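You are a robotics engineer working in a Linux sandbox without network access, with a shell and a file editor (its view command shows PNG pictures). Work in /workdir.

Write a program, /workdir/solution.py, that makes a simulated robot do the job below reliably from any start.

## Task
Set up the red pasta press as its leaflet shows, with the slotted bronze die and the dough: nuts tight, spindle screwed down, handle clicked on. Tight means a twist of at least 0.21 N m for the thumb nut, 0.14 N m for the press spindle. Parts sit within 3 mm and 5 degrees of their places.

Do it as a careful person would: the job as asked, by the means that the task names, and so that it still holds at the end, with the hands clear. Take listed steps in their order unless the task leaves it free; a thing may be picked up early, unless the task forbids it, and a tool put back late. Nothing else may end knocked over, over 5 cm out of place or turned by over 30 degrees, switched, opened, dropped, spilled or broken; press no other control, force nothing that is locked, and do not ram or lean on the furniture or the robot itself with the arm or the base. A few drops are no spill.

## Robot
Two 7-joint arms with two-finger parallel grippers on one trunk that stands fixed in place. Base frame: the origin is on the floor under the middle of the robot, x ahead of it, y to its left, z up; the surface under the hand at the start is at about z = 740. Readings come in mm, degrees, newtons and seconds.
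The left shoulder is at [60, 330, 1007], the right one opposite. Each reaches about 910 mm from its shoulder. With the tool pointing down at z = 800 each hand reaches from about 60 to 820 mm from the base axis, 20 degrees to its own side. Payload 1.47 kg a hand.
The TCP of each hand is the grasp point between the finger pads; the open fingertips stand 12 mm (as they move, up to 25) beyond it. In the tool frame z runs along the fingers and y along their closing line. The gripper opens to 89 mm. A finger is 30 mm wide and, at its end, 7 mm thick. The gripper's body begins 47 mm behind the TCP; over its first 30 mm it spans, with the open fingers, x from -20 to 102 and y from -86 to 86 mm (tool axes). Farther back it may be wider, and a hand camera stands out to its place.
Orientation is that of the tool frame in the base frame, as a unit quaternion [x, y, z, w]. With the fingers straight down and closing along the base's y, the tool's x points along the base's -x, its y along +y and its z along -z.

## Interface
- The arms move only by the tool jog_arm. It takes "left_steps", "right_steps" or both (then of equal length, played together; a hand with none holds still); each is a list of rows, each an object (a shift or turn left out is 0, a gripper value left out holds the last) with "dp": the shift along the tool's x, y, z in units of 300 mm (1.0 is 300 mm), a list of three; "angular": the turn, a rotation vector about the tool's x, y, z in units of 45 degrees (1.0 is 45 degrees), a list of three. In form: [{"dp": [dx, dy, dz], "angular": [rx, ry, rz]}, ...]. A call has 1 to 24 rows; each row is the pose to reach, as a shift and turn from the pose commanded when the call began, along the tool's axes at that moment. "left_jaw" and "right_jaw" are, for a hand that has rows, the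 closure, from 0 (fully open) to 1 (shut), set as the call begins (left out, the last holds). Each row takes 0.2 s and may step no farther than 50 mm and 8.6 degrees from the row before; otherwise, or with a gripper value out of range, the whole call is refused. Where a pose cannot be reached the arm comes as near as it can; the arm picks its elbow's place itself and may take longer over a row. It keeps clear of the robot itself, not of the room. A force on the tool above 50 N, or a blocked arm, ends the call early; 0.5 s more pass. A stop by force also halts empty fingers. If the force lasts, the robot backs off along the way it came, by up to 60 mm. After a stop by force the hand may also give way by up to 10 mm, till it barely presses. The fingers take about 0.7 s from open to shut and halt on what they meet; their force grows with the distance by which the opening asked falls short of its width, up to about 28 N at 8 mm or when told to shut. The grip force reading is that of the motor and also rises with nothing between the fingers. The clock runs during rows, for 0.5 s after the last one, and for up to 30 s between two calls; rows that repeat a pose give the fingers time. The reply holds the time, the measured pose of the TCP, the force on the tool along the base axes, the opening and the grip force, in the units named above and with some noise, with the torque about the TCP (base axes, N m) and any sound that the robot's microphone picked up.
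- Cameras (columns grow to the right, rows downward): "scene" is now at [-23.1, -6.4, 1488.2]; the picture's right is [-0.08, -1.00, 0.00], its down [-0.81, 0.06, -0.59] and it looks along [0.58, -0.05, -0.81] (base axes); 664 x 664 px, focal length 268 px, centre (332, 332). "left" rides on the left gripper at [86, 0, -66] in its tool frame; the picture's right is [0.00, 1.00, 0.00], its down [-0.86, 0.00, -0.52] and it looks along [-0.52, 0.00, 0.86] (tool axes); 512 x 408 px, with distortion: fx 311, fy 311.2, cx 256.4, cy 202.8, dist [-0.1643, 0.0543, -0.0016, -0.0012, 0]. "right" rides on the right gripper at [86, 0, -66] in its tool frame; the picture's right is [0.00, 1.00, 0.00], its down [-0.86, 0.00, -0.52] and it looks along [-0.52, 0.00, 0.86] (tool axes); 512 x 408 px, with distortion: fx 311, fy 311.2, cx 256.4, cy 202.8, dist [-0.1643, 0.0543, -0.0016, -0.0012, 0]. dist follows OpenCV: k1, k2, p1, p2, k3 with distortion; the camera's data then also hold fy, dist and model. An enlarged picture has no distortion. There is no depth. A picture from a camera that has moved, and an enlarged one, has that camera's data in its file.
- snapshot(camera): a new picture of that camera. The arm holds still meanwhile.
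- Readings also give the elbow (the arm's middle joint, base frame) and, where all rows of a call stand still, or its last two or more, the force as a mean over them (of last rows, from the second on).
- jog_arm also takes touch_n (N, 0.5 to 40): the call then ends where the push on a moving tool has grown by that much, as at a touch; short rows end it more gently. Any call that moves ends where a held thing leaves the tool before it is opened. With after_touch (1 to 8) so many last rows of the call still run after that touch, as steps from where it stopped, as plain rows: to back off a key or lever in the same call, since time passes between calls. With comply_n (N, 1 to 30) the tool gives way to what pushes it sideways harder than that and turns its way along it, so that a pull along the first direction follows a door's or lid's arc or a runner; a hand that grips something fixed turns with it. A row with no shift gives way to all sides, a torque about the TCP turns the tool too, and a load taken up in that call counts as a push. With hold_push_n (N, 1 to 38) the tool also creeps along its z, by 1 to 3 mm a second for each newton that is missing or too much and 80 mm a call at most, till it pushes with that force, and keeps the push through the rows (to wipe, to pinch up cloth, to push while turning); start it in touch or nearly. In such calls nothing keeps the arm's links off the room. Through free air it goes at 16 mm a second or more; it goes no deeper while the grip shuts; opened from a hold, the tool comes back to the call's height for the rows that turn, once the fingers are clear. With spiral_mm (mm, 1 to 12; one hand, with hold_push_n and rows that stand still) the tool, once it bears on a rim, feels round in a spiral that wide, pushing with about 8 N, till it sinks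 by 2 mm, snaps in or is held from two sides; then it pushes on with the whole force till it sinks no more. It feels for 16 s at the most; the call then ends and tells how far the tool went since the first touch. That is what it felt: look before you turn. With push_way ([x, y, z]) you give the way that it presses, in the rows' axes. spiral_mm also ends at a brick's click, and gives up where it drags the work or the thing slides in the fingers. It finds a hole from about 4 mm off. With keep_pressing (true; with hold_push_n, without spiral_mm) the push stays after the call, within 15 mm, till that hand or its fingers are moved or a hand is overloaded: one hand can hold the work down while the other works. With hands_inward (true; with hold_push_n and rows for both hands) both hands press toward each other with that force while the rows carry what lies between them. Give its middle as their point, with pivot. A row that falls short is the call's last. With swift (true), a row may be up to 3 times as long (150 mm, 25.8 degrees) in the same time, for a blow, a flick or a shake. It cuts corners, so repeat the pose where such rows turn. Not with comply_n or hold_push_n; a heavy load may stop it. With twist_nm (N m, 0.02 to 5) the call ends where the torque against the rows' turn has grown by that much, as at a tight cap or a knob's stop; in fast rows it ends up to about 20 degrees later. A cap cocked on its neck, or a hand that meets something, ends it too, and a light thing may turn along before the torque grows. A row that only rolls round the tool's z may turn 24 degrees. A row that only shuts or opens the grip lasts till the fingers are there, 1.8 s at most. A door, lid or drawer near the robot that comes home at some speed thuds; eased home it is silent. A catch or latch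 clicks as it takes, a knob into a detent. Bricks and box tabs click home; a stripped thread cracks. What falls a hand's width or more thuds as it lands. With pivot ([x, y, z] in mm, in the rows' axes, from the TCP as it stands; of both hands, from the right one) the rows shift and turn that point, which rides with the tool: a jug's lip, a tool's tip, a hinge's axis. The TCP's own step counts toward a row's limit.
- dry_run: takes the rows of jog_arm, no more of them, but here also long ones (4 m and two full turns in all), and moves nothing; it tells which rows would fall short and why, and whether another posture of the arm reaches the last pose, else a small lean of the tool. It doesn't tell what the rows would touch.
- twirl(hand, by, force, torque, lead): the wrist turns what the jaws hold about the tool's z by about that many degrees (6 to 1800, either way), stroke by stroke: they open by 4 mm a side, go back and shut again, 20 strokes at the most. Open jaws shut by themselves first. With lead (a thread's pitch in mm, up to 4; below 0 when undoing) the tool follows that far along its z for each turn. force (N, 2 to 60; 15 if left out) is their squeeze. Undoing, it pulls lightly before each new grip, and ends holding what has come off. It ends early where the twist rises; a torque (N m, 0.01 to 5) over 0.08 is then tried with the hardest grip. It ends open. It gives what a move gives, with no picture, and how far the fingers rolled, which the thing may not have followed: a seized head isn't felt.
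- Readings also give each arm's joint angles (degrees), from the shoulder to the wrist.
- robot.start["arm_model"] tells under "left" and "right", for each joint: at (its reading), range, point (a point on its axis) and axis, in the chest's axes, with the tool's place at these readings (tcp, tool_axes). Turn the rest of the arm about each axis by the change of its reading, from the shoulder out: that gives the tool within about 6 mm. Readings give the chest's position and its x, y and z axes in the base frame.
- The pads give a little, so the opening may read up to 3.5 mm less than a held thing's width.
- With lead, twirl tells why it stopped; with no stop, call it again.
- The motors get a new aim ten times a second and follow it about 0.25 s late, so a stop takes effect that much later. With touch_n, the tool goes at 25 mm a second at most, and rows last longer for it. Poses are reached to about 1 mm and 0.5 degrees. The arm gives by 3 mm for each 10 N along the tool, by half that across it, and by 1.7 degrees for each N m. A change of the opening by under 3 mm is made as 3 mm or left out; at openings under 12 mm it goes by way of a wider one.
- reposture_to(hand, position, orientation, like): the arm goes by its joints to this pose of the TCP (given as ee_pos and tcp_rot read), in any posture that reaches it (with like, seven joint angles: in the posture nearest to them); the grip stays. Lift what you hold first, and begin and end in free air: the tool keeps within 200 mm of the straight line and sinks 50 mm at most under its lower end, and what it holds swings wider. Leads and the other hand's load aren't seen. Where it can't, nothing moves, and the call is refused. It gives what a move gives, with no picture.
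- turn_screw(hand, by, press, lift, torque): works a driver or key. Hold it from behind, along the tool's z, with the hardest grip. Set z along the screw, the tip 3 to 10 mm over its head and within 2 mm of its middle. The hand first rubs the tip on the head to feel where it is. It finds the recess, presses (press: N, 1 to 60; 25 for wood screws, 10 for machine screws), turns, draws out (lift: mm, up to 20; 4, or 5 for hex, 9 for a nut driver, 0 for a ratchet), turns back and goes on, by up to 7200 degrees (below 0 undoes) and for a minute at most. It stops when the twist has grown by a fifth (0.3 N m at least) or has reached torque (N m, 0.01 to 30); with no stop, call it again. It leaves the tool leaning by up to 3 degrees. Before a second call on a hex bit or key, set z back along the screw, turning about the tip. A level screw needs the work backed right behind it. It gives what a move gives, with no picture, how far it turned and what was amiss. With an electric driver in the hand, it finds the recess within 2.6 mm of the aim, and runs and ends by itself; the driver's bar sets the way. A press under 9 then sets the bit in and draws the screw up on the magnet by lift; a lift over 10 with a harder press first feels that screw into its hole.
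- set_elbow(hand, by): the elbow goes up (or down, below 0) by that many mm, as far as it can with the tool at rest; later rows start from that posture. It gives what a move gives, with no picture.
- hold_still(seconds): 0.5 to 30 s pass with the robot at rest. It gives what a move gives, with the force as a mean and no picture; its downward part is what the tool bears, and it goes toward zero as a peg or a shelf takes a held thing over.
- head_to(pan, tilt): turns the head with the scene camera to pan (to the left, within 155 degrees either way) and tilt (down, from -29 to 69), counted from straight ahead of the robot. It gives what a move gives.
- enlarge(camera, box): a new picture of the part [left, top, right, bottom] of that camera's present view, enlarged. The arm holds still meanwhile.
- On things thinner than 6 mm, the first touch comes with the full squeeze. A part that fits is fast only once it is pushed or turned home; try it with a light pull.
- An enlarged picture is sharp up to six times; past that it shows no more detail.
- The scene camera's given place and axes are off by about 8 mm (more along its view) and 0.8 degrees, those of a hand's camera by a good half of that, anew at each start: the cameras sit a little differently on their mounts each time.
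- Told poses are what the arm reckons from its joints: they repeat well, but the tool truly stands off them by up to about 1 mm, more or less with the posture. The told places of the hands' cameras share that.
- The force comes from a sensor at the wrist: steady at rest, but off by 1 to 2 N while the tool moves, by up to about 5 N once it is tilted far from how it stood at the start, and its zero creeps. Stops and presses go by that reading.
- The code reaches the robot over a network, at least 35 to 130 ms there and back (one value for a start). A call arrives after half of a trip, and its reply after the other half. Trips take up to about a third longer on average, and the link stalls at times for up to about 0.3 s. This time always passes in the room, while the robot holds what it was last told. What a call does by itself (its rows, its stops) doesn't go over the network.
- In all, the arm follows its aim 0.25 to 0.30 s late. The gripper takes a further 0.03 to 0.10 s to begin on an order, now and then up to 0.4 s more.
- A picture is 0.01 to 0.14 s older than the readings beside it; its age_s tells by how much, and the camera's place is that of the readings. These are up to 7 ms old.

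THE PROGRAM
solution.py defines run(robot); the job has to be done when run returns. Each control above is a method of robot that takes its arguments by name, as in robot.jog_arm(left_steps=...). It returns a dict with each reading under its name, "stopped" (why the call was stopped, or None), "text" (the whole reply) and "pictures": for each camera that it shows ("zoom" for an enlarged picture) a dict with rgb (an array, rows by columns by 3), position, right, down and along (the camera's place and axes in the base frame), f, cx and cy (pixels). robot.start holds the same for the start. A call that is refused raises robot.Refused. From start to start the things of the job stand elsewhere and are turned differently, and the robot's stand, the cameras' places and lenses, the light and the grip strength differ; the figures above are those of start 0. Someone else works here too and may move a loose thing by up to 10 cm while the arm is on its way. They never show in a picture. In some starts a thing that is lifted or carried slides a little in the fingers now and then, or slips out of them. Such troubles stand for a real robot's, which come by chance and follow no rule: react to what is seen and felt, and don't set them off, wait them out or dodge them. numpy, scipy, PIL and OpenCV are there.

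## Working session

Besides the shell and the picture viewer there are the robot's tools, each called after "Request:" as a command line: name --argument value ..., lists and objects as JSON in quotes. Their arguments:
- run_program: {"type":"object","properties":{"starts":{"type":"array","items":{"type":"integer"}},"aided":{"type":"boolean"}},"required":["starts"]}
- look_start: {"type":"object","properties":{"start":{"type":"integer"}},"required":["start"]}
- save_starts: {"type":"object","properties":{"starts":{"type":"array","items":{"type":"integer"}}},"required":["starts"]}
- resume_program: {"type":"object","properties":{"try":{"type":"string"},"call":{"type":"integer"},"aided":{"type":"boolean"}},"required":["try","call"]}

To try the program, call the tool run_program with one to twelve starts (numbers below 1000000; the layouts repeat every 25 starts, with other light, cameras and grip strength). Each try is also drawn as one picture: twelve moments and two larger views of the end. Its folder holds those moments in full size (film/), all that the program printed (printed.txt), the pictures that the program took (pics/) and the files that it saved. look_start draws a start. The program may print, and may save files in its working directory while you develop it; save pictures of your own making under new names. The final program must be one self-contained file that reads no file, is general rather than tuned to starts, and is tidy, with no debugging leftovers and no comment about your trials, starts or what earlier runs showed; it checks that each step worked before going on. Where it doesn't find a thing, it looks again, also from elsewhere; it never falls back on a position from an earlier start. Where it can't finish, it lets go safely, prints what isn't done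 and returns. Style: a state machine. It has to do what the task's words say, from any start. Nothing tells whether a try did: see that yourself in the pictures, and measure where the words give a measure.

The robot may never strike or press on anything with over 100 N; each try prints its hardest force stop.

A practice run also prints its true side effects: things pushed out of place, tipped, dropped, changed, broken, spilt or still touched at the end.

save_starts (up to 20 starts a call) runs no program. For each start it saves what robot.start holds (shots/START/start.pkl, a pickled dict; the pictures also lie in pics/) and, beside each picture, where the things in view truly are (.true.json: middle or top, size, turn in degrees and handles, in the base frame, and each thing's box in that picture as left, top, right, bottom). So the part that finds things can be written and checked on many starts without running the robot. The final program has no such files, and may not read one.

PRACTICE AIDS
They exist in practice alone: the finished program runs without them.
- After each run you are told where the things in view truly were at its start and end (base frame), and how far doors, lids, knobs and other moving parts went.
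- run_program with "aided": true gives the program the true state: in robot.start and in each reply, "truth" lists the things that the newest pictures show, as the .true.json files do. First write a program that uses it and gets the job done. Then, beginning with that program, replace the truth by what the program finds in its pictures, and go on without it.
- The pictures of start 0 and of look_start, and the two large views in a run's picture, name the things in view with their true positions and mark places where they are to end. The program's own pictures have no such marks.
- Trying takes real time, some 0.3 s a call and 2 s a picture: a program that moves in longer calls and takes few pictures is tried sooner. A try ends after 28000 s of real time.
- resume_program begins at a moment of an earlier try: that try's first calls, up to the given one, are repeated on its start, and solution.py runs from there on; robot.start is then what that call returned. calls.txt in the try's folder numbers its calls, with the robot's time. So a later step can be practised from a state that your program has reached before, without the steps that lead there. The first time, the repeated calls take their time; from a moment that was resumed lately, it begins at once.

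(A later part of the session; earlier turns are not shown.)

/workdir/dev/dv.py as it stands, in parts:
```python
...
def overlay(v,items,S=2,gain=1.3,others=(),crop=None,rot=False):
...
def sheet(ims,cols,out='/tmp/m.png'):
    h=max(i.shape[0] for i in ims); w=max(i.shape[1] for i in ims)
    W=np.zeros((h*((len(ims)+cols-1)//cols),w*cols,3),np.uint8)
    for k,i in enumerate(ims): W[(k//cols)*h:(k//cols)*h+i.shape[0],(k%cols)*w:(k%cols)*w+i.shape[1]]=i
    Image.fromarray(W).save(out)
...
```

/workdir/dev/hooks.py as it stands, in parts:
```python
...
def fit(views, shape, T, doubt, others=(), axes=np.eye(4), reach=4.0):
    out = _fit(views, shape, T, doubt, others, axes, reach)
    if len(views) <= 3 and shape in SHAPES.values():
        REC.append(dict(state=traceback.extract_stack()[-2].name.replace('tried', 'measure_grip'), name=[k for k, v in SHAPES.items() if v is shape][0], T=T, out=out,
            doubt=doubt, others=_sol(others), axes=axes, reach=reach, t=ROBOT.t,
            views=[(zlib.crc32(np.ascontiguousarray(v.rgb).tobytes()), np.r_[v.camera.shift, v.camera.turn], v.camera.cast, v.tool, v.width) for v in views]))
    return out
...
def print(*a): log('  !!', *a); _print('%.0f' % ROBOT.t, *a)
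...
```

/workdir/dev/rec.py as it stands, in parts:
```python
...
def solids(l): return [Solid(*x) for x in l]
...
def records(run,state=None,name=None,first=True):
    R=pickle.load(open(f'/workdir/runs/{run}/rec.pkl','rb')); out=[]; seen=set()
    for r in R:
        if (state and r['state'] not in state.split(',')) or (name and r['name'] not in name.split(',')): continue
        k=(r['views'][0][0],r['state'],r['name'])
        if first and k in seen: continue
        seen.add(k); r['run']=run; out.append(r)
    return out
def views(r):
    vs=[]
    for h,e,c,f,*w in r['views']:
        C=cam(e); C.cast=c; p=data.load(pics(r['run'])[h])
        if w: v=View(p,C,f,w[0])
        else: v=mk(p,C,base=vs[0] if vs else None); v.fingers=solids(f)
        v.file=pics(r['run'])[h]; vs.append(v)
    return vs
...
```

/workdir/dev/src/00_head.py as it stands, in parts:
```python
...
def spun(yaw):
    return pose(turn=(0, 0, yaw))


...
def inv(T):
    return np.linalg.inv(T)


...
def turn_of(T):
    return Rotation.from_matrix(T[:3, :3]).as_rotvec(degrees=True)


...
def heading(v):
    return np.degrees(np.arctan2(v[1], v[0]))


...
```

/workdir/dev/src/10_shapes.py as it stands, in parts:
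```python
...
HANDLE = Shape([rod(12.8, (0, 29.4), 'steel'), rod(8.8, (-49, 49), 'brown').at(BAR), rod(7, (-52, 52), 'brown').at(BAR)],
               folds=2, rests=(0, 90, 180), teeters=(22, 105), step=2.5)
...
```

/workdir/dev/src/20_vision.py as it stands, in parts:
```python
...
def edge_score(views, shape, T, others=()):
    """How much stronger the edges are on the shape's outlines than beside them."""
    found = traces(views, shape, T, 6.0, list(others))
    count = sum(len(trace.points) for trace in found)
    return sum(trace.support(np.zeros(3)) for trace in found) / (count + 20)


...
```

Request:
run_program --starts '[27,37,51,55,56,58]'

```text
start 27: the program ran to its end; ended at 1348 s after 617 calls; force stops 0; side effects: none; picture: runs/032_start27/film.png
truly, at the start (base frame, mm): slotted bronze die middle [590.0, 261.0, 749.0], turned 119.0 degrees; press barrel middle [710.0, 255.0, 777.0], turned -84.0 degrees; pasta dough middle [458.0, -141.0, 765.0], turned 155.0 degrees; press piston middle [558.0, 67.0, 754.0], turned 86.0 degrees; press bridge middle [432.0, 214.0, 747.0], turned -89.0 degrees; thumb nut middle [551.0, -56.0, 773.0], turned 89.0 degrees; thumb nut middle [549.0, -116.0, 773.0], turned 89.0 degrees; press spindle middle [484.0, 54.0, 752.0], turned 88.0 degrees; press handle middle [690.0, -89.0, 781.0], turned -91.0 degrees
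truly, at the end (base frame, mm): press barrel middle [641.0, 90.0, 859.0], turned -124.0 degrees; press piston middle [641.0, 90.0, 896.0], turned 94.0 degrees; press bridge middle [640.0, 89.0, 922.0], turned -90.0 degrees; thumb nut middle [640.0, 145.0, 936.0], turned 51.0 degrees; thumb nut middle [640.0, 35.0, 936.0], turned 50.0 degrees; press spindle middle [640.0, 89.0, 949.0], turned 162.0 degrees; press handle middle [640.0, 89.0, 990.0], turned 90.0 degrees; smoked duck chunk middle [536.0, 426.0, 762.0], turned -103.0 degrees; smoked duck chunk middle [499.0, 374.0, 762.0], turned 87.0 degrees; small enamel pan middle [610.0, 600.0, 762.0], turned -90.0 degrees; smoked duck chunk middle [610.0, 426.0, 762.0], turned 104.0 degrees; smoked duck chunk middle [573.0, 374.0, 762.0], turned 77.0 degrees
228 piston: the fingers did not shut on it
1348 The press is set up.

start 37: the program ran to its end; ended at 1253 s after 565 calls; force stops 0; side effects: none; picture: runs/032_start37/film.png
truly, at the start (base frame, mm): slotted bronze die middle [619.0, 251.0, 749.0], turned -170.0 degrees; press barrel middle [705.0, 241.0, 777.0], turned 29.0 degrees; pasta dough middle [537.0, 84.0, 765.0], turned 56.0 degrees; press piston middle [416.0, -25.0, 754.0], turned -179.0 degrees; press bridge middle [493.0, -65.0, 747.0], turned -87.0 degrees; thumb nut middle [558.0, -102.0, 773.0], turned 97.0 degrees; thumb nut middle [566.0, -162.0, 773.0], turned 97.0 degrees; press spindle middle [560.0, 160.0, 752.0], turned -80.0 degrees; press handle middle [701.0, -115.0, 781.0], turned -83.0 degrees; four-hole die middle [495.0, 230.0, 749.0], turned -90.0 degrees; smoked duck chunk middle [499.0, 324.0, 762.0], turned 87.0 degrees; smoked duck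 chunk middle [573.0, 324.0, 762.0], turned 77.0 degrees; smoked duck chunk middle [536.0, 376.0, 762.0], turned -103.0 degrees
truly, at the end (base frame, mm): press barrel middle [642.0, 40.0, 859.0], turned 29.0 degrees; press piston middle [642.0, 40.0, 896.0], turned -159.0 degrees; press bridge middle [640.0, 39.0, 922.0], turned -90.0 degrees; thumb nut middle [640.0, 95.0, 936.0], turned 48.0 degrees; thumb nut middle [640.0, -15.0, 936.0], turned 59.0 degrees; press spindle middle [640.0, 39.0, 948.0], turned -172.0 degrees; press handle middle [640.0, 39.0, 990.0], turned -91.0 degrees; smoked duck chunk middle [536.0, 376.0, 762.0], turned -103.0 degrees; small enamel pan middle [610.0, 550.0, 762.0], turned -90.0 degrees; smoked duck chunk middle [499.0, 324.0, 762.0], turned 87.0 degrees
573 second nut: it is not where it was
1253 The press is set up.

start 51: the program ran to its end; ended at 1402 s after 586 calls; force stops 0; side effects: none; picture: runs/032_start51/film.png
truly, at the start (base frame, mm): slotted bronze die middle [620.0, 190.0, 749.0], turned -179.0 degrees; press barrel middle [421.0, 50.0, 777.0], turned -94.0 degrees; pasta dough middle [719.0, 143.0, 765.0], turned 8.0 degrees; press piston middle [407.0, -58.0, 754.0], turned 47.0 degrees; press bridge middle [516.0, 80.0, 747.0], turned 112.0 degrees; thumb nut middle [584.0, -82.0, 773.0], turned 79.0 degrees; thumb nut middle [573.0, -141.0, 773.0], turned 79.0 degrees; press handle middle [716.0, -138.0, 781.0], turned -101.0 degrees; four-hole die middle [495.0, 230.0, 749.0], turned -90.0 degrees; smoked duck chunk middle [499.0, 324.0, 762.0], turned 87.0 degrees; smoked duck chunk middle [573.0, 324.0, 762.0], turned 77.0 degrees; smoked duck chunk middle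 [536.0, 376.0, 762.0], turned -103.0 degrees
truly, at the end (base frame, mm): press barrel middle [641.0, 40.0, 859.0], turned -96.0 degrees; press piston middle [641.0, 39.0, 896.0], turned 67.0 degrees; press bridge middle [640.0, 40.0, 922.0], turned 90.0 degrees; thumb nut middle [640.0, 95.0, 936.0], turned 30.0 degrees; thumb nut middle [640.0, -15.0, 936.0], turned 21.0 degrees; press spindle middle [684.0, 275.0, 752.0], turned -91.0 degrees; press handle middle [716.0, -138.0, 781.0], turned -101.0 degrees; smoked duck chunk middle [538.0, 376.0, 762.0], turned -103.0 degrees; small enamel pan middle [610.0, 550.0, 762.0], turned -90.0 degrees; smoked duck chunk middle [501.0, 324.0, 762.0], turned 88.0 degrees
123 spindle: stopped in row 16 (left hand): the held thing left the tool; the commanded pose is now the measured one
1048 spindle: the fingers met something on the way in
1163 spindle: the fingers met something on the way in
1276 spindle: the fingers met something on the way in
1395 spindle: the fingers met something on the way in
1402 Not done: spindle, handle

start 55: the program ran to its end; ended at 1540 s after 703 calls; force stops 0; side effects: none; picture: runs/032_start55/film.png
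truly, at the start (base frame, mm): slotted bronze die middle [387.0, -38.0, 749.0], turned -27.0 degrees; press barrel middle [709.0, 76.0, 777.0], turned -27.0 degrees; pasta dough middle [573.0, 97.0, 765.0], turned 24.0 degrees; press piston middle [493.0, -299.0, 754.0], turned -5.0 degrees; press bridge middle [512.0, -63.0, 747.0], turned -66.0 degrees; thumb nut middle [581.0, -214.0, 773.0], turned 78.0 degrees; thumb nut middle [568.0, -272.0, 773.0], turned 78.0 degrees; press spindle middle [734.0, -15.0, 752.0], turned -14.0 degrees; press handle middle [712.0, -273.0, 781.0], turned -102.0 degrees; four-hole die middle [495.0, 130.0, 749.0], turned -90.0 degrees; smoked duck chunk middle [499.0, 224.0, 762.0], turned 87.0 degrees
truly, at the end (base frame, mm): press barrel middle [642.0, -60.0, 860.0], turned -62.0 degrees; press piston middle [642.0, -59.0, 896.0], turned -1.0 degrees; press bridge middle [640.0, -59.0, 922.0], turned -90.0 degrees; thumb nut middle [640.0, -5.0, 936.0], turned 44.0 degrees; thumb nut middle [640.0, -115.0, 936.0], turned 26.0 degrees; press spindle middle [640.0, -59.0, 948.0], turned -150.0 degrees; press handle middle [640.0, -59.0, 990.0], turned -86.0 degrees; small enamel pan middle [610.0, 450.0, 762.0], turned -90.0 degrees
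281 piston: stopped in row 9 (right hand): the held thing left the tool; the commanded pose is now the measured one
386 piston: stopped in row 6 (right hand): the held thing left the tool; the commanded pose is now the measured one
1540 The press is set up.

start 56: the program ran to its end; ended at 1462 s after 682 calls; force stops 0; side effects: none; picture: runs/032_start56/film.png
truly, at the start (base frame, mm): slotted bronze die middle [721.0, 47.0, 749.0], turned -149.0 degrees; press barrel middle [681.0, 206.0, 777.0], turned -68.0 degrees; pasta dough middle [363.0, 113.0, 765.0], turned 140.0 degrees; press piston middle [512.0, 95.0, 754.0], turned 58.0 degrees; press bridge middle [363.0, -83.0, 747.0], turned 115.0 degrees; thumb nut middle [501.0, -160.0, 773.0], turned 116.0 degrees; thumb nut middle [527.0, -214.0, 773.0], turned 116.0 degrees; press spindle middle [383.0, 34.0, 752.0], turned -45.0 degrees; press handle middle [640.0, -126.0, 781.0], turned -64.0 degrees; four-hole die middle [495.0, 230.0, 749.0], turned -90.0 degrees; smoked duck chunk middle [499.0, 324.0, 762.0], turned 87.0 degrees; press parts block middle [577.0, -156.0, 758.0], turned -64.0 degrees; smoked duck chunk middle [573.0, 324.0, 762.0], turned 77.0 degrees; smoked duck chunk middle [536.0, 376.0, 762.0], turned -103.0 degrees; halved shallot middle [647.0, 324.0, 760.0], turned 90.0 degrees; smoked duck chunk middle [610.0, 376.0, 762.0], turned 104.0 degrees
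truly, at the end (base frame, mm): press barrel middle [640.0, 39.0, 859.0], turned -108.0 degrees; press piston middle [641.0, 39.0, 896.0], turned 68.0 degrees; press bridge middle [639.0, 39.0, 922.0], turned 90.0 degrees; thumb nut middle [640.0, 95.0, 936.0], turned 76.0 degrees; thumb nut middle [640.0, -15.0, 936.0], turned 65.0 degrees; press spindle middle [639.0, 39.0, 948.0], turned -139.0 degrees; press handle middle [639.0, 39.0, 990.0], turned -90.0 degrees; smoked duck chunk middle [536.0, 376.0, 762.0], turned -103.0 degrees; small enamel pan middle [610.0, 550.0, 762.0], turned -90.0 degrees; smoked duck chunk middle [499.0, 324.0, 762.0], turned 87.0 degrees
305 first nut: stopped in row 9 (left hand): the held thing left the tool; the commanded pose is now the measured one
1462 The press is set up.

start 58: the program ran to its end; ended at 1384 s after 609 calls; force stops 0; side effects: none; picture: runs/032_start58/film.png
truly, at the start (base frame, mm): slotted bronze die middle [572.0, 220.0, 749.0], turned -114.0 degrees; press barrel middle [667.0, 203.0, 777.0], turned 82.0 degrees; pasta dough middle [535.0, 105.0, 765.0], turned -170.0 degrees; press piston middle [524.0, -21.0, 754.0], turned 24.0 degrees; press bridge middle [439.0, 97.0, 747.0], turned 125.0 degrees; thumb nut middle [484.0, -140.0, 773.0], turned 103.0 degrees; thumb nut middle [497.0, -199.0, 773.0], turned 103.0 degrees; press spindle middle [721.0, 85.0, 752.0], turned 57.0 degrees; press handle middle [627.0, -138.0, 781.0], turned -77.0 degrees; press parts block middle [559.0, -154.0, 758.0], turned -77.0 degrees; four-hole die middle [495.0, 230.0, 749.0], turned -90.0 degrees
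truly, at the end (base frame, mm): press barrel middle [642.0, 40.0, 859.0], turned 41.0 degrees; press piston middle [642.0, 40.0, 896.0], turned 33.0 degrees; press bridge middle [640.0, 39.0, 922.0], turned 90.0 degrees; thumb nut middle [640.0, 95.0, 936.0], turned 51.0 degrees; thumb nut middle [640.0, -15.0, 936.0], turned 66.0 degrees; press spindle middle [640.0, 39.0, 949.0], turned 144.0 degrees; press handle middle [640.0, 39.0, 990.0], turned -88.0 degrees; smoked duck chunk middle [536.0, 376.0, 762.0], turned -103.0 degrees; small enamel pan middle [610.0, 550.0, 762.0], turned -90.0 degrees; smoked duck chunk middle [499.0, 324.0, 762.0], turned 87.0 degrees
586 second nut: the fingers did not shut on it
1384 The press is set up.
```

```bash
cd /workdir/runs; grep -h "tighten" 032_start*/log.txt | cut -c1-200; grep -v "stroke" 032_start51/log.txt | cut -c1-220 | awk '/make_room/{p=1} p{print; n++} n>32{exit}'; echo ...; grep -v "stroke" 032_start51/log.txt | cut -c1-220 | tail -62 | grep -v "found [^s]\|spare"; echo; echo == 55; grep -v "stroke" 032_start55/log.txt | cut -c1-220 | tail -42
```

```text
   tighten 15.0 0.0 [0.15, 0.14, 0.11, 0.06, 0.04, -0.02, 0.13, 0.14, 0.28] 
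   tighten 3.0 -0.0 [0.31] 
   tighten 3.0 0.01 [0.23] 
   tighten 9.0 0.0 [0.02, 0.15, 0.17, 0.27] 
   tighten 18.0 0.0 [0.02, 0.06, 0.14, 0.05, 0.0, 0.04, 0.13, 0.23, 0.21, 0.36] 
   tighten 3.0 -0.01 [0.24] 
   tighten 16.5 0.01 [0.06, 0.08, 0.09, 0.06, 0.09, 0.02, 0.13, 0.19, 0.17, 0.3] heard: thud
   tighten 3.0 0.01 [0.3] heard: thud
   tighten 3.0 -0.0 [0.3] 
   tighten 12.0 0.02 [0.03, 0.09, 0.14, 0.26, 0.26, 0.29] 
   tighten 3.0 0.02 [0.24] 
   tighten 3.0 -0.02 [0.35] 
   tighten 3.0 0.02 [0.28] 
   tighten 3.0 -0.02 [0.39] 
   tighten 3.0 0.01 [0.29] 
   tighten 10.5 -0.0 [0.07, 0.05, 0.13, 0.16, 0.21, 0.27] 
   tighten 3.0 0.0 [0.26] 
65.3 make_room die  [call 33]
   plan spindle left put_down cost 4.0 0.86 0.72 w 14 30 30 [713.0, 53.0, 792.0, 6.0, -3.0, 205.0] [351.0, 134.0, 791.0, -5.0, 9.0, 150.0]
65.3 fetch spindle  [call 33]
   untwist right [16.7, -19.4, -38.6, 104.7, -12.1, 90.4, -20.4]
   look 0.24 [-0.06, 0.66, 0.0] [-0.0, -0.0, -1.0]
   rival 0.15 81.0
   rival 0.11 81.0
   rival 0.08 94.0
   grasp 0.37 w 14.1 27.4 [0.5, -0.1, 0.3]
117.6 put_down spindle  [call 43]
   carry 37 211.07
   text: ['t: 123.0', "left joints allow a turn about the tool's z of: [230.0, -130.0]", 'heard: thud', 'stopped in row 16 (left hand): the held thing left the tool; the commanded pose is now the measured one'] [25.1, 48
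  !! spindle: stopped in row 16 (left hand): the held thing left the tool; the commanded pose is now the measured one
123.0 recover spindle  [call 44]
124.2 survey spindle  [call 45]
  in press 0.0 [-0.95, 0.22, -10.32] [0.02, 0.11, 0.99]
  found block 0.24 [647.42, -124.96, 753.0] [-0.0, 0.0, 1.0] 0.24 [0.24, 0.14, 0.13]
  found spare die 0.28 [495.52, 229.77, 749.0] [0.0, -0.0, 1.0] 0.28 [0.28]
  found die 0.22 [620.79, 190.01, 749.0] [-0.0, -0.0, 1.0] 0.22 [0.22]
  found bridge 0.23 [517.14, 80.27, 747.0] [0.0, -0.0, 1.0] 0.23 [0.23, 0.11, 0.06]
  found piston 0.24 [406.74, -58.02, 754.0] [-0.0, 0.0, 1.0] 0.24 [0.05, 0.25]
  found handle 0.2 [716.41, -138.66, 780.7] [-0.0, 0.0, 1.0] 0.2 [0.12, 0.21]
  found first nut 0.23 [584.61, -82.1, 773.5] [0.0, -0.0, 1.0] 0.23 [0.03, 0.23, 0.23]
  found second nut 0.23 [573.01, -141.03, 773.5] [0.0, -0.0, 1.0] 0.23 [0.04, 0.23]
  found dough 0.22 [717.2, 141.41, 765.0] [-0.0, -0.0, 1.0] 0.22 [0.22]
  found barrel 0.16 [421.54, 50.13, 777.5] [0.0, -0.0, 1.0] 0.16 [0.03, 0.15]
  found spindle 0.13 [686.02, 279.95, 751.7] [-0.97, 0.17, 0.16] 0.13 [0.02, 0.1, 0.06, 0.13, 0.13]
187.1 make_room die  [call 77]
187.1 choose die  [call 77]
   plan die left seat cost 0.0 0.02 1.7 w 50 66 66 [621.0, 190.0, 770.0, 0.0, -0.0, 170.0] [640.0, 40.0, 844.0, 0.0, 0.0, 120.0]
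187.1 fetch die  [call 77]
   look 0.37 [-0.59, 0.13, 0.0] [0.0, 0.0, 0.0]
   grasp 0.33 w 48.8 27.8 [0.5, 0.0, 1.0]
...
1030.3 check second nut  [call 444]
   check 0.36 [0.19, -0.26, 0.0] 0.0
1030.3 choose second nut  [call 446]
   plan spindle left seat cost 0.75 3.79 7.83 w 28 44 44 [660.0, 285.0, 771.0, -5.0, -26.0, 170.0] [638.0, 55.0, 993.0, -54.0, -9.0, 280.0]
1030.3 fetch spindle  [call 446]
   look 0.23 [-0.93, -0.89, -0.0] [0.0, 0.0, -0.15]
   rival 0.06 81.0
   rival 0.15 94.0
   rival 0.03 94.0
  !! spindle: the fingers met something on the way in
1048.2 recover spindle  [call 454]
1049.5 survey spindle  [call 455]
  in press 0.05 [0.01, -0.89, 17.64] [0.02, 0.01, 1.0]
  found spindle 0.13 [686.07, 280.07, 751.7] [-0.97, 0.17, 0.16] 0.13 [0.03, 0.1, 0.06, 0.13, 0.13]
1113.8 make_room spindle  [call 488]
1113.8 choose spindle  [call 488]
   plan spindle left seat cost 0.75 3.79 7.83 w 28 44 44 [660.0, 285.0, 771.0, -5.0, -26.0, 170.0] [638.0, 55.0, 993.0, -54.0, -9.0, 280.0]
1113.8 fetch spindle  [call 488]
   look 0.23 [-0.93, -0.79, -0.0] [0.0, 0.0, -0.08]
   rival 0.06 81.0
   rival 0.14 94.0
   rival 0.08 94.0
  !! spindle: the fingers met something on the way in
1163.1 recover spindle  [call 497]
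1164.3 survey spindle  [call 498]
  in press 0.04 [0.03, -0.37, 11.89] [-0.02, -0.03, 1.0]
  found spindle 0.12 [685.28, 274.83, 751.7] [-0.98, 0.09, 0.16] 0.12 [0.02, 0.09, 0.03, 0.12, 0.12]
1227.5 make_room spindle  [call 530]
1227.5 choose spindle  [call 530]
   plan spindle left seat cost 2.52 3.74 7.83 w 28 44 44 [659.0, 277.0, 771.0, -2.0, -26.0, 175.0] [638.0, 55.0, 993.0, -54.0, -9.0, 280.0]
1227.5 fetch spindle  [call 530]
   look 0.19 [-1.0, -2.9, -0.0] [0.0, 0.0, -0.09]
   rival 0.08 81.0
   rival 0.15 94.0
   rival 0.1 94.0
  !! spindle: the fingers met something on the way in
1276.1 recover spindle  [call 539]
1277.3 survey spindle  [call 540]
   untwist left [-115.6, 49.6, 124.5, 101.0, -41.1, 107.6, 6.5]
  in press 0.04 [1.64, 1.87, -0.78] [0.05, 0.03, 1.0]
  found spindle 0.12 [685.27, 274.82, 751.7] [-0.98, 0.1, 0.16] 0.12 [0.02, 0.1, 0.05, 0.12, 0.12, 0.03]
1345.3 make_room spindle  [call 573]
1345.3 choose spindle  [call 573]
   plan spindle left seat cost 1.11 3.74 7.83 w 28 44 44 [659.0, 278.0, 771.0, -3.0, -26.0, 174.0] [638.0, 55.0, 993.0, -54.0, -9.0, 280.0]
1345.3 fetch spindle  [call 573]
   untwist right [16.5, -18.9, -38.7, 104.1, -11.7, 91.0, -20.9]
   look 0.21 [-0.83, -0.73, -0.0] [0.0, 0.0, -0.13]
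   rival 0.11 81.0
   rival 0.14 94.0
   rival 0.01 94.0
  !! spindle: the fingers met something on the way in
1395.0 give_up spindle  [call 583]
  !! Not done: spindle, handle

== 55
   rival 0.05 81.0
   rival 0.14 94.0
   rival 0.1 94.0
   grasp 0.43 w 27.6 27.8 [-0.3, 0.1, -0.6]
1270.8 seat spindle  [call 581]
   carry 40 25.0
   in hand 0.39 0.39 [-0.31, 0.27, -0.0] [0.03, 1.0, 0.03] w 27.6 [-0.1, -0.1, -1.8]
   seat (0, 0) [-0.77, 0.05]
   touch -1.39 [0.0, -0.2, 1.2]
   pull -2.74 [5.3, 5.5, -4.9]
   pull -2.74 [4.6, 5.1, -7.6]
1303.9 fasten spindle  [call 599]
1303.9 screw spindle  [call 599]
   screw right 0.0 0.0 300 [640.0, -59.0, 982.0, 0.0, -0.0, 360.0]
   grasp 0.38 w 27.6 28.2 [0.1, 0.6, 0.0]
   tighten 3.0 0.02 [0.24] 
1467.8 check spindle  [call 661]
   check 0.41 [0.68, 0.24, 0.0] -0.0
1467.8 choose spindle  [call 663]
   plan handle right seat cost 0.0 0.24 0.44 w 26 42 42 [712.0, -273.0, 795.0, 0.0, -0.0, 258.0] [641.0, -59.0, 1006.0, -0.0, -0.0, 270.0]
1467.8 fetch handle  [call 663]
   untwist right [-97.4, -25.2, 49.9, 103.7, 19.0, 92.7, -49.5]
   look 0.27 [-0.62, -1.04, 0.0] [-0.0, -0.0, 0.03]
   rival 0.21 180.0
   grasp 0.47 w 26.0 27.8 [-0.1, 0.5, 0.0]
1492.4 seat handle  [call 674]
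   carry 19 25.0
   in hand 0.13 0.13 [0.44, 2.24, -0.0] [-0.01, -0.43, -0.49] w 26.0 [-0.4, 0.5, -0.4]
   seat (0, 0) [0.53, -0.15]
   touch -0.29 [1.6, -0.4, 0.7]
1513.3 fasten handle  [call 687]
1513.3 click handle  [call 687]
   push -1.36 [0.2, -0.2, 2.9] 
   push -1.36 [-0.2, -0.2, 5.5] 
   push -1.46 [-0.2, -0.2, 8.0] 
   push -1.56 [-0.3, -0.5, 10.4] 
   push -2.26 [-1.4, -0.7, 12.2] heard: snap
1534.1 check handle  [call 699]
   check 0.2 [-0.23, -0.71, 0.0] 1.84
1534.1 finish handle  [call 701]
   untwist right [12.4, -18.2, -35.6, 104.6, -10.5, 90.2, -22.2]
  !! The press is set up.
```

View /workdir/runs/032_start51/film.png

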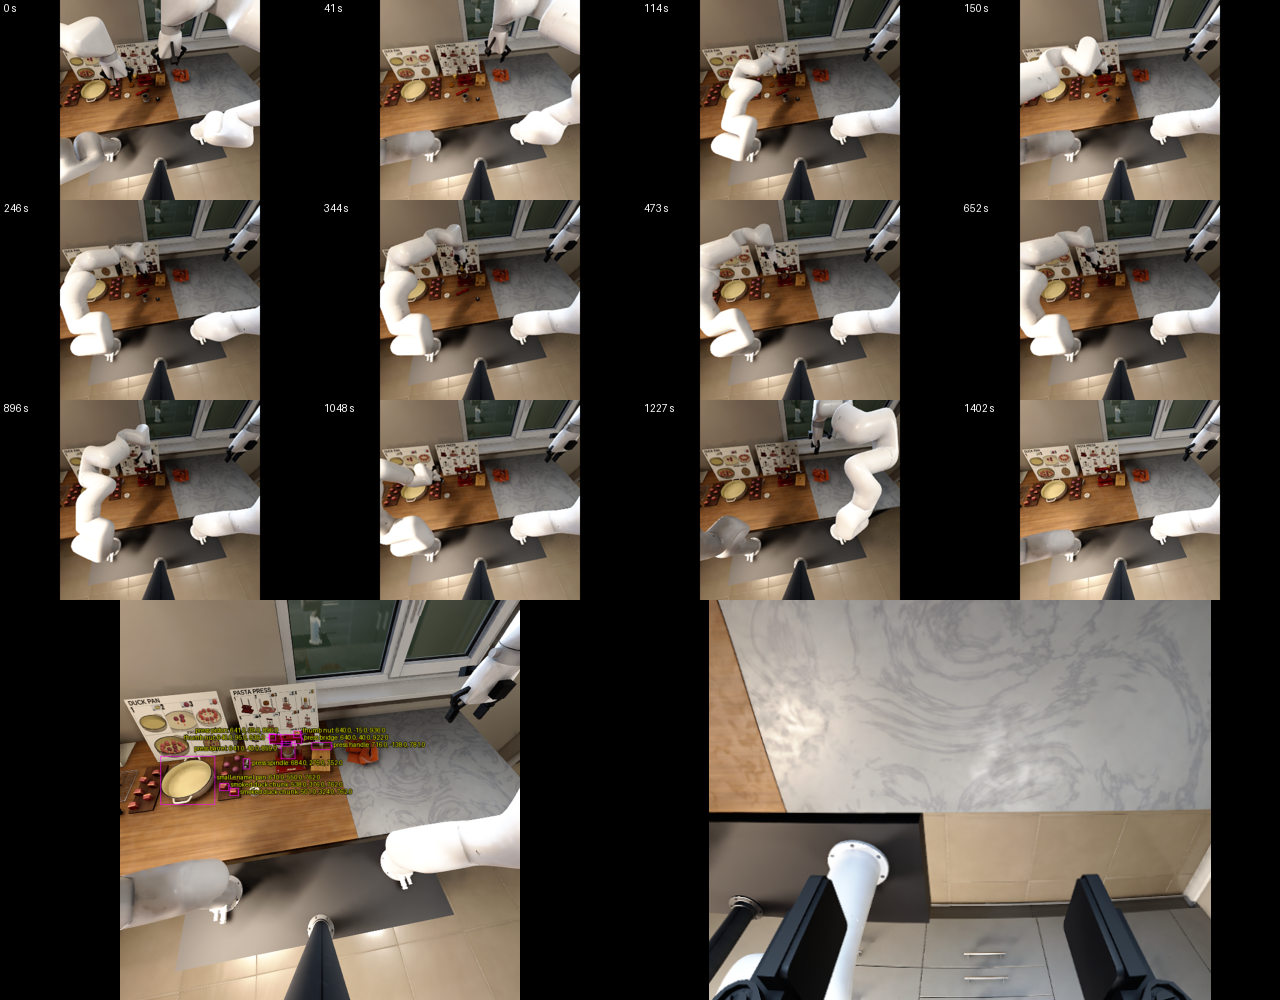

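```bash
cd /workdir/dev; export OMP_NUM_THREADS=1; cat rec.py; cat > t53.py <<'E'
from rec import *
ims=[]
for st in ('fetch','measure_grip','check'):
    R=records('032_start55',st,'handle'); r=R[0]; print(st,len(R))
    vs=views(r)
    im=overlay(vs[1],[(HANDLE,r['out'])],1,1.2,solids(r['others']) if callable(globals().get('solids')) else ())
    ims.append(im); print(im.shape, heading(r['out'][:,0]))
sheet(ims,3)
E
python3 t53.py
```

```text
from dv import *
import zlib,functools
def solids(l): return [Solid(*x) for x in l]
@functools.lru_cache(None)
def pics(run):
    out={}
    for f in sorted(glob.glob(f'/workdir/runs/{run}/pics/*.png')):
        out[zlib.crc32(np.array(Image.open(f).convert('RGB')).tobytes())]=f
    return out
def records(run,state=None,name=None,first=True):
    R=pickle.load(open(f'/workdir/runs/{run}/rec.pkl','rb')); out=[]; seen=set()
    for r in R:
        if (state and r['state'] not in state.split(',')) or (name and r['name'] not in name.split(',')): continue
        k=(r['views'][0][0],r['state'],r['name'])
        if first and k in seen: continue
        seen.add(k); r['run']=run; out.append(r)
    return out
def views(r):
    vs=[]
    for h,e,c,f,*w in r['views']:
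        C=cam(e); C.cast=c; p=data.load(pics(r['run'])[h])
        if w: v=View(p,C,f,w[0])
        else: v=mk(p,C,base=vs[0] if vs else None); v.fingers=solids(f)
        v.file=pics(r['run'])[h]; vs.append(v)
    return vs
def draw(r,T=None,k=-1,S=1,gain=1.0,label=''):
    v=views(r)[k]; im=np.ascontiguousarray(overlay(v,[(SHAPES[r['name']],r['out'] if T is None else T)],S,gain,solids(r['others'])))
    cv2.putText(im,f"{r['run'][4:]} {r['state'][:7]} {r['t']:.0f} {label}",(4,16),0,.55,(0,255,255),1,cv2.LINE_AA); return im
fetch 1
(410, 512, 3) -102.4264796844975
measure_grip 1
(410, 512, 3) -89.27141993612281
check 1
(410, 512, 3) 91.87293288592106
```

View /tmp/m.png

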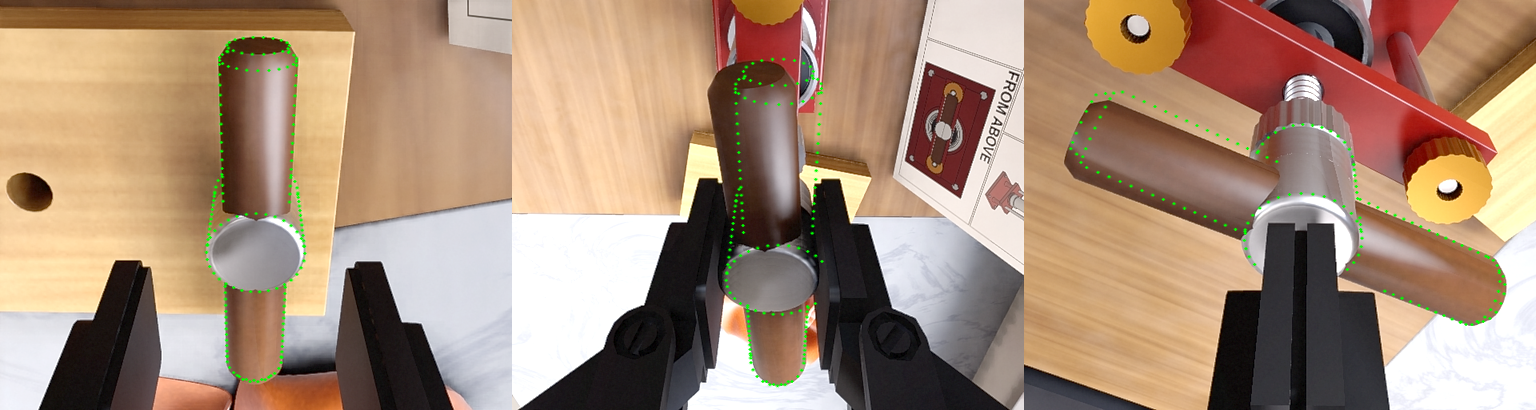

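```bash
cd /workdir/dev; export OMP_NUM_THREADS=1; cat > t54.py <<'E'
from rec import *
import re,os
for run in sorted(os.listdir('/workdir/runs')):
    if run[:3] not in ('027','028','029','031','032') or not os.path.exists(f'/workdir/runs/{run}/rec.pkl'): continue
    try:
        R=records(run,'measure_grip','handle'); Cc=records(run,'check','handle')
        if not R or not Cc: continue
        r=R[-1]; vs=views(r); oth=solids(r['others']); out=[]
        for roll in (0,-5,5):
            T=fit(vs,HANDLE,r['T']@spun(roll),(2,1.5,0,.3,1,3),oth,r['axes'],2.5)
            out.append((round(edge_score(vs[1:],HANDLE,T,oth),2),round(turn_of(T@inv(r['T']))[2],1)))
        old=(round(edge_score(vs[1:],HANDLE,r['out'],oth),2),round(turn_of(r['out']@inv(r['T']))[2],1))
        c=Cc[-1]; vs=views(c); oth=solids(c['others']); o2=[]
        for roll in (0,-4,4):
            T=fit(vs,HANDLE,c['T']@spun(roll),(2,2,0,0,0,3),oth)
            o2.append((round(edge_score(vs[1:],HANDLE,T,oth),2),round(heading(T[:,0]),1)))
        print(run,'old',*old,'| new',*max(out),'|',[float(o[1]) for o in out],'| check old',round(heading(c['out'][:,0]),1),'new',*max(o2),flush=True)
    except Exception as e: print(run,'ERR',repr(e)[:80])
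E
python3 t54.py
```

```text
027_start0 old 0.16 -0.1 | new 0.2 -0.1 | [-0.1, -2.9, 5.9] | check old 90.3 new 0.27 90.3
027_start1 old 0.17 0.0 | new 0.17 -0.0 | [-0.0, -5.1, 4.1] | check old 89.8 new 0.28 89.8
027_start10 old 0.18 -0.0 | new 0.18 0.0 | [0.0, -6.3, 4.0] | check old 89.9 new 0.29 90.0
027_start12 old 0.17 0.1 | new 0.17 0.1 | [0.1, -5.5, 4.1] | check old 89.6 new 0.29 89.6
027_start6 old 0.14 0.1 | new 0.17 0.2 | [0.2, -4.0, 5.5] | check old 90.5 new 0.29 90.5
027_start7 old 0.18 -0.1 | new 0.2 -0.1 | [-0.1, -4.9, 5.0] | check old 90.0 new 0.27 90.0
028_start29 old 0.22 0.0 | new 0.22 0.0 | [0.0, -4.6, 2.8] | check old 90.4 new 0.24 90.4
028_start32 old 0.24 -0.1 | new 0.24 -0.1 | [-0.1, -2.4, 3.5] | check old 89.9 new 0.27 89.9
028_start34 old 0.13 0.3 | new 0.15 3.3 | [0.7, -5.4, 3.3] | check old 91.9 new 0.24 91.9
028_start37 old 0.17 0.0 | new 0.17 0.0 | [0.0, -3.8, 5.8] | check old 90.4 new 0.29 90.5
031_start26 old 0.19 0.1 | new 0.19 0.1 | [0.1, -5.6, 5.1] | check old 90.0 new 0.27 90.1
031_start28 old 0.19 0.0 | new 0.19 0.0 | [0.0, -3.1, 2.7] | check old 90.1 new 0.26 90.1
031_start29 old 0.23 -0.1 | new 0.23 -0.1 | [-0.1, -4.9, 4.3] | check old 89.8 new 0.25 89.9
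031_start36 old 0.2 0.1 | new 0.19 0.1 | [0.1, -4.2, 3.9] | check old 89.8 new 0.29 89.8
032_start27 old 0.19 0.0 | new 0.19 0.0 | [0.0, -5.9, 4.0] | check old 90.2 new 0.24 90.2
032_start37 old 0.17 0.2 | new 0.17 0.2 | [0.2, -4.0, 3.2] | check old 89.4 new 0.28 89.4
032_start55 old 0.13 0.5 | new 0.23 4.1 | [1.1, -4.6, 4.1] | check old 91.9 new 0.27 94.2
032_start56 old 0.17 -0.0 | new 0.17 -0.0 | [-0.0, -3.9, 3.6] | check old 89.8 new 0.27 89.8
032_start58 old 0.17 -0.1 | new 0.17 -0.1 | [-0.1, -5.2, 4.6] | check old 92.2 new 0.31 92.2
```

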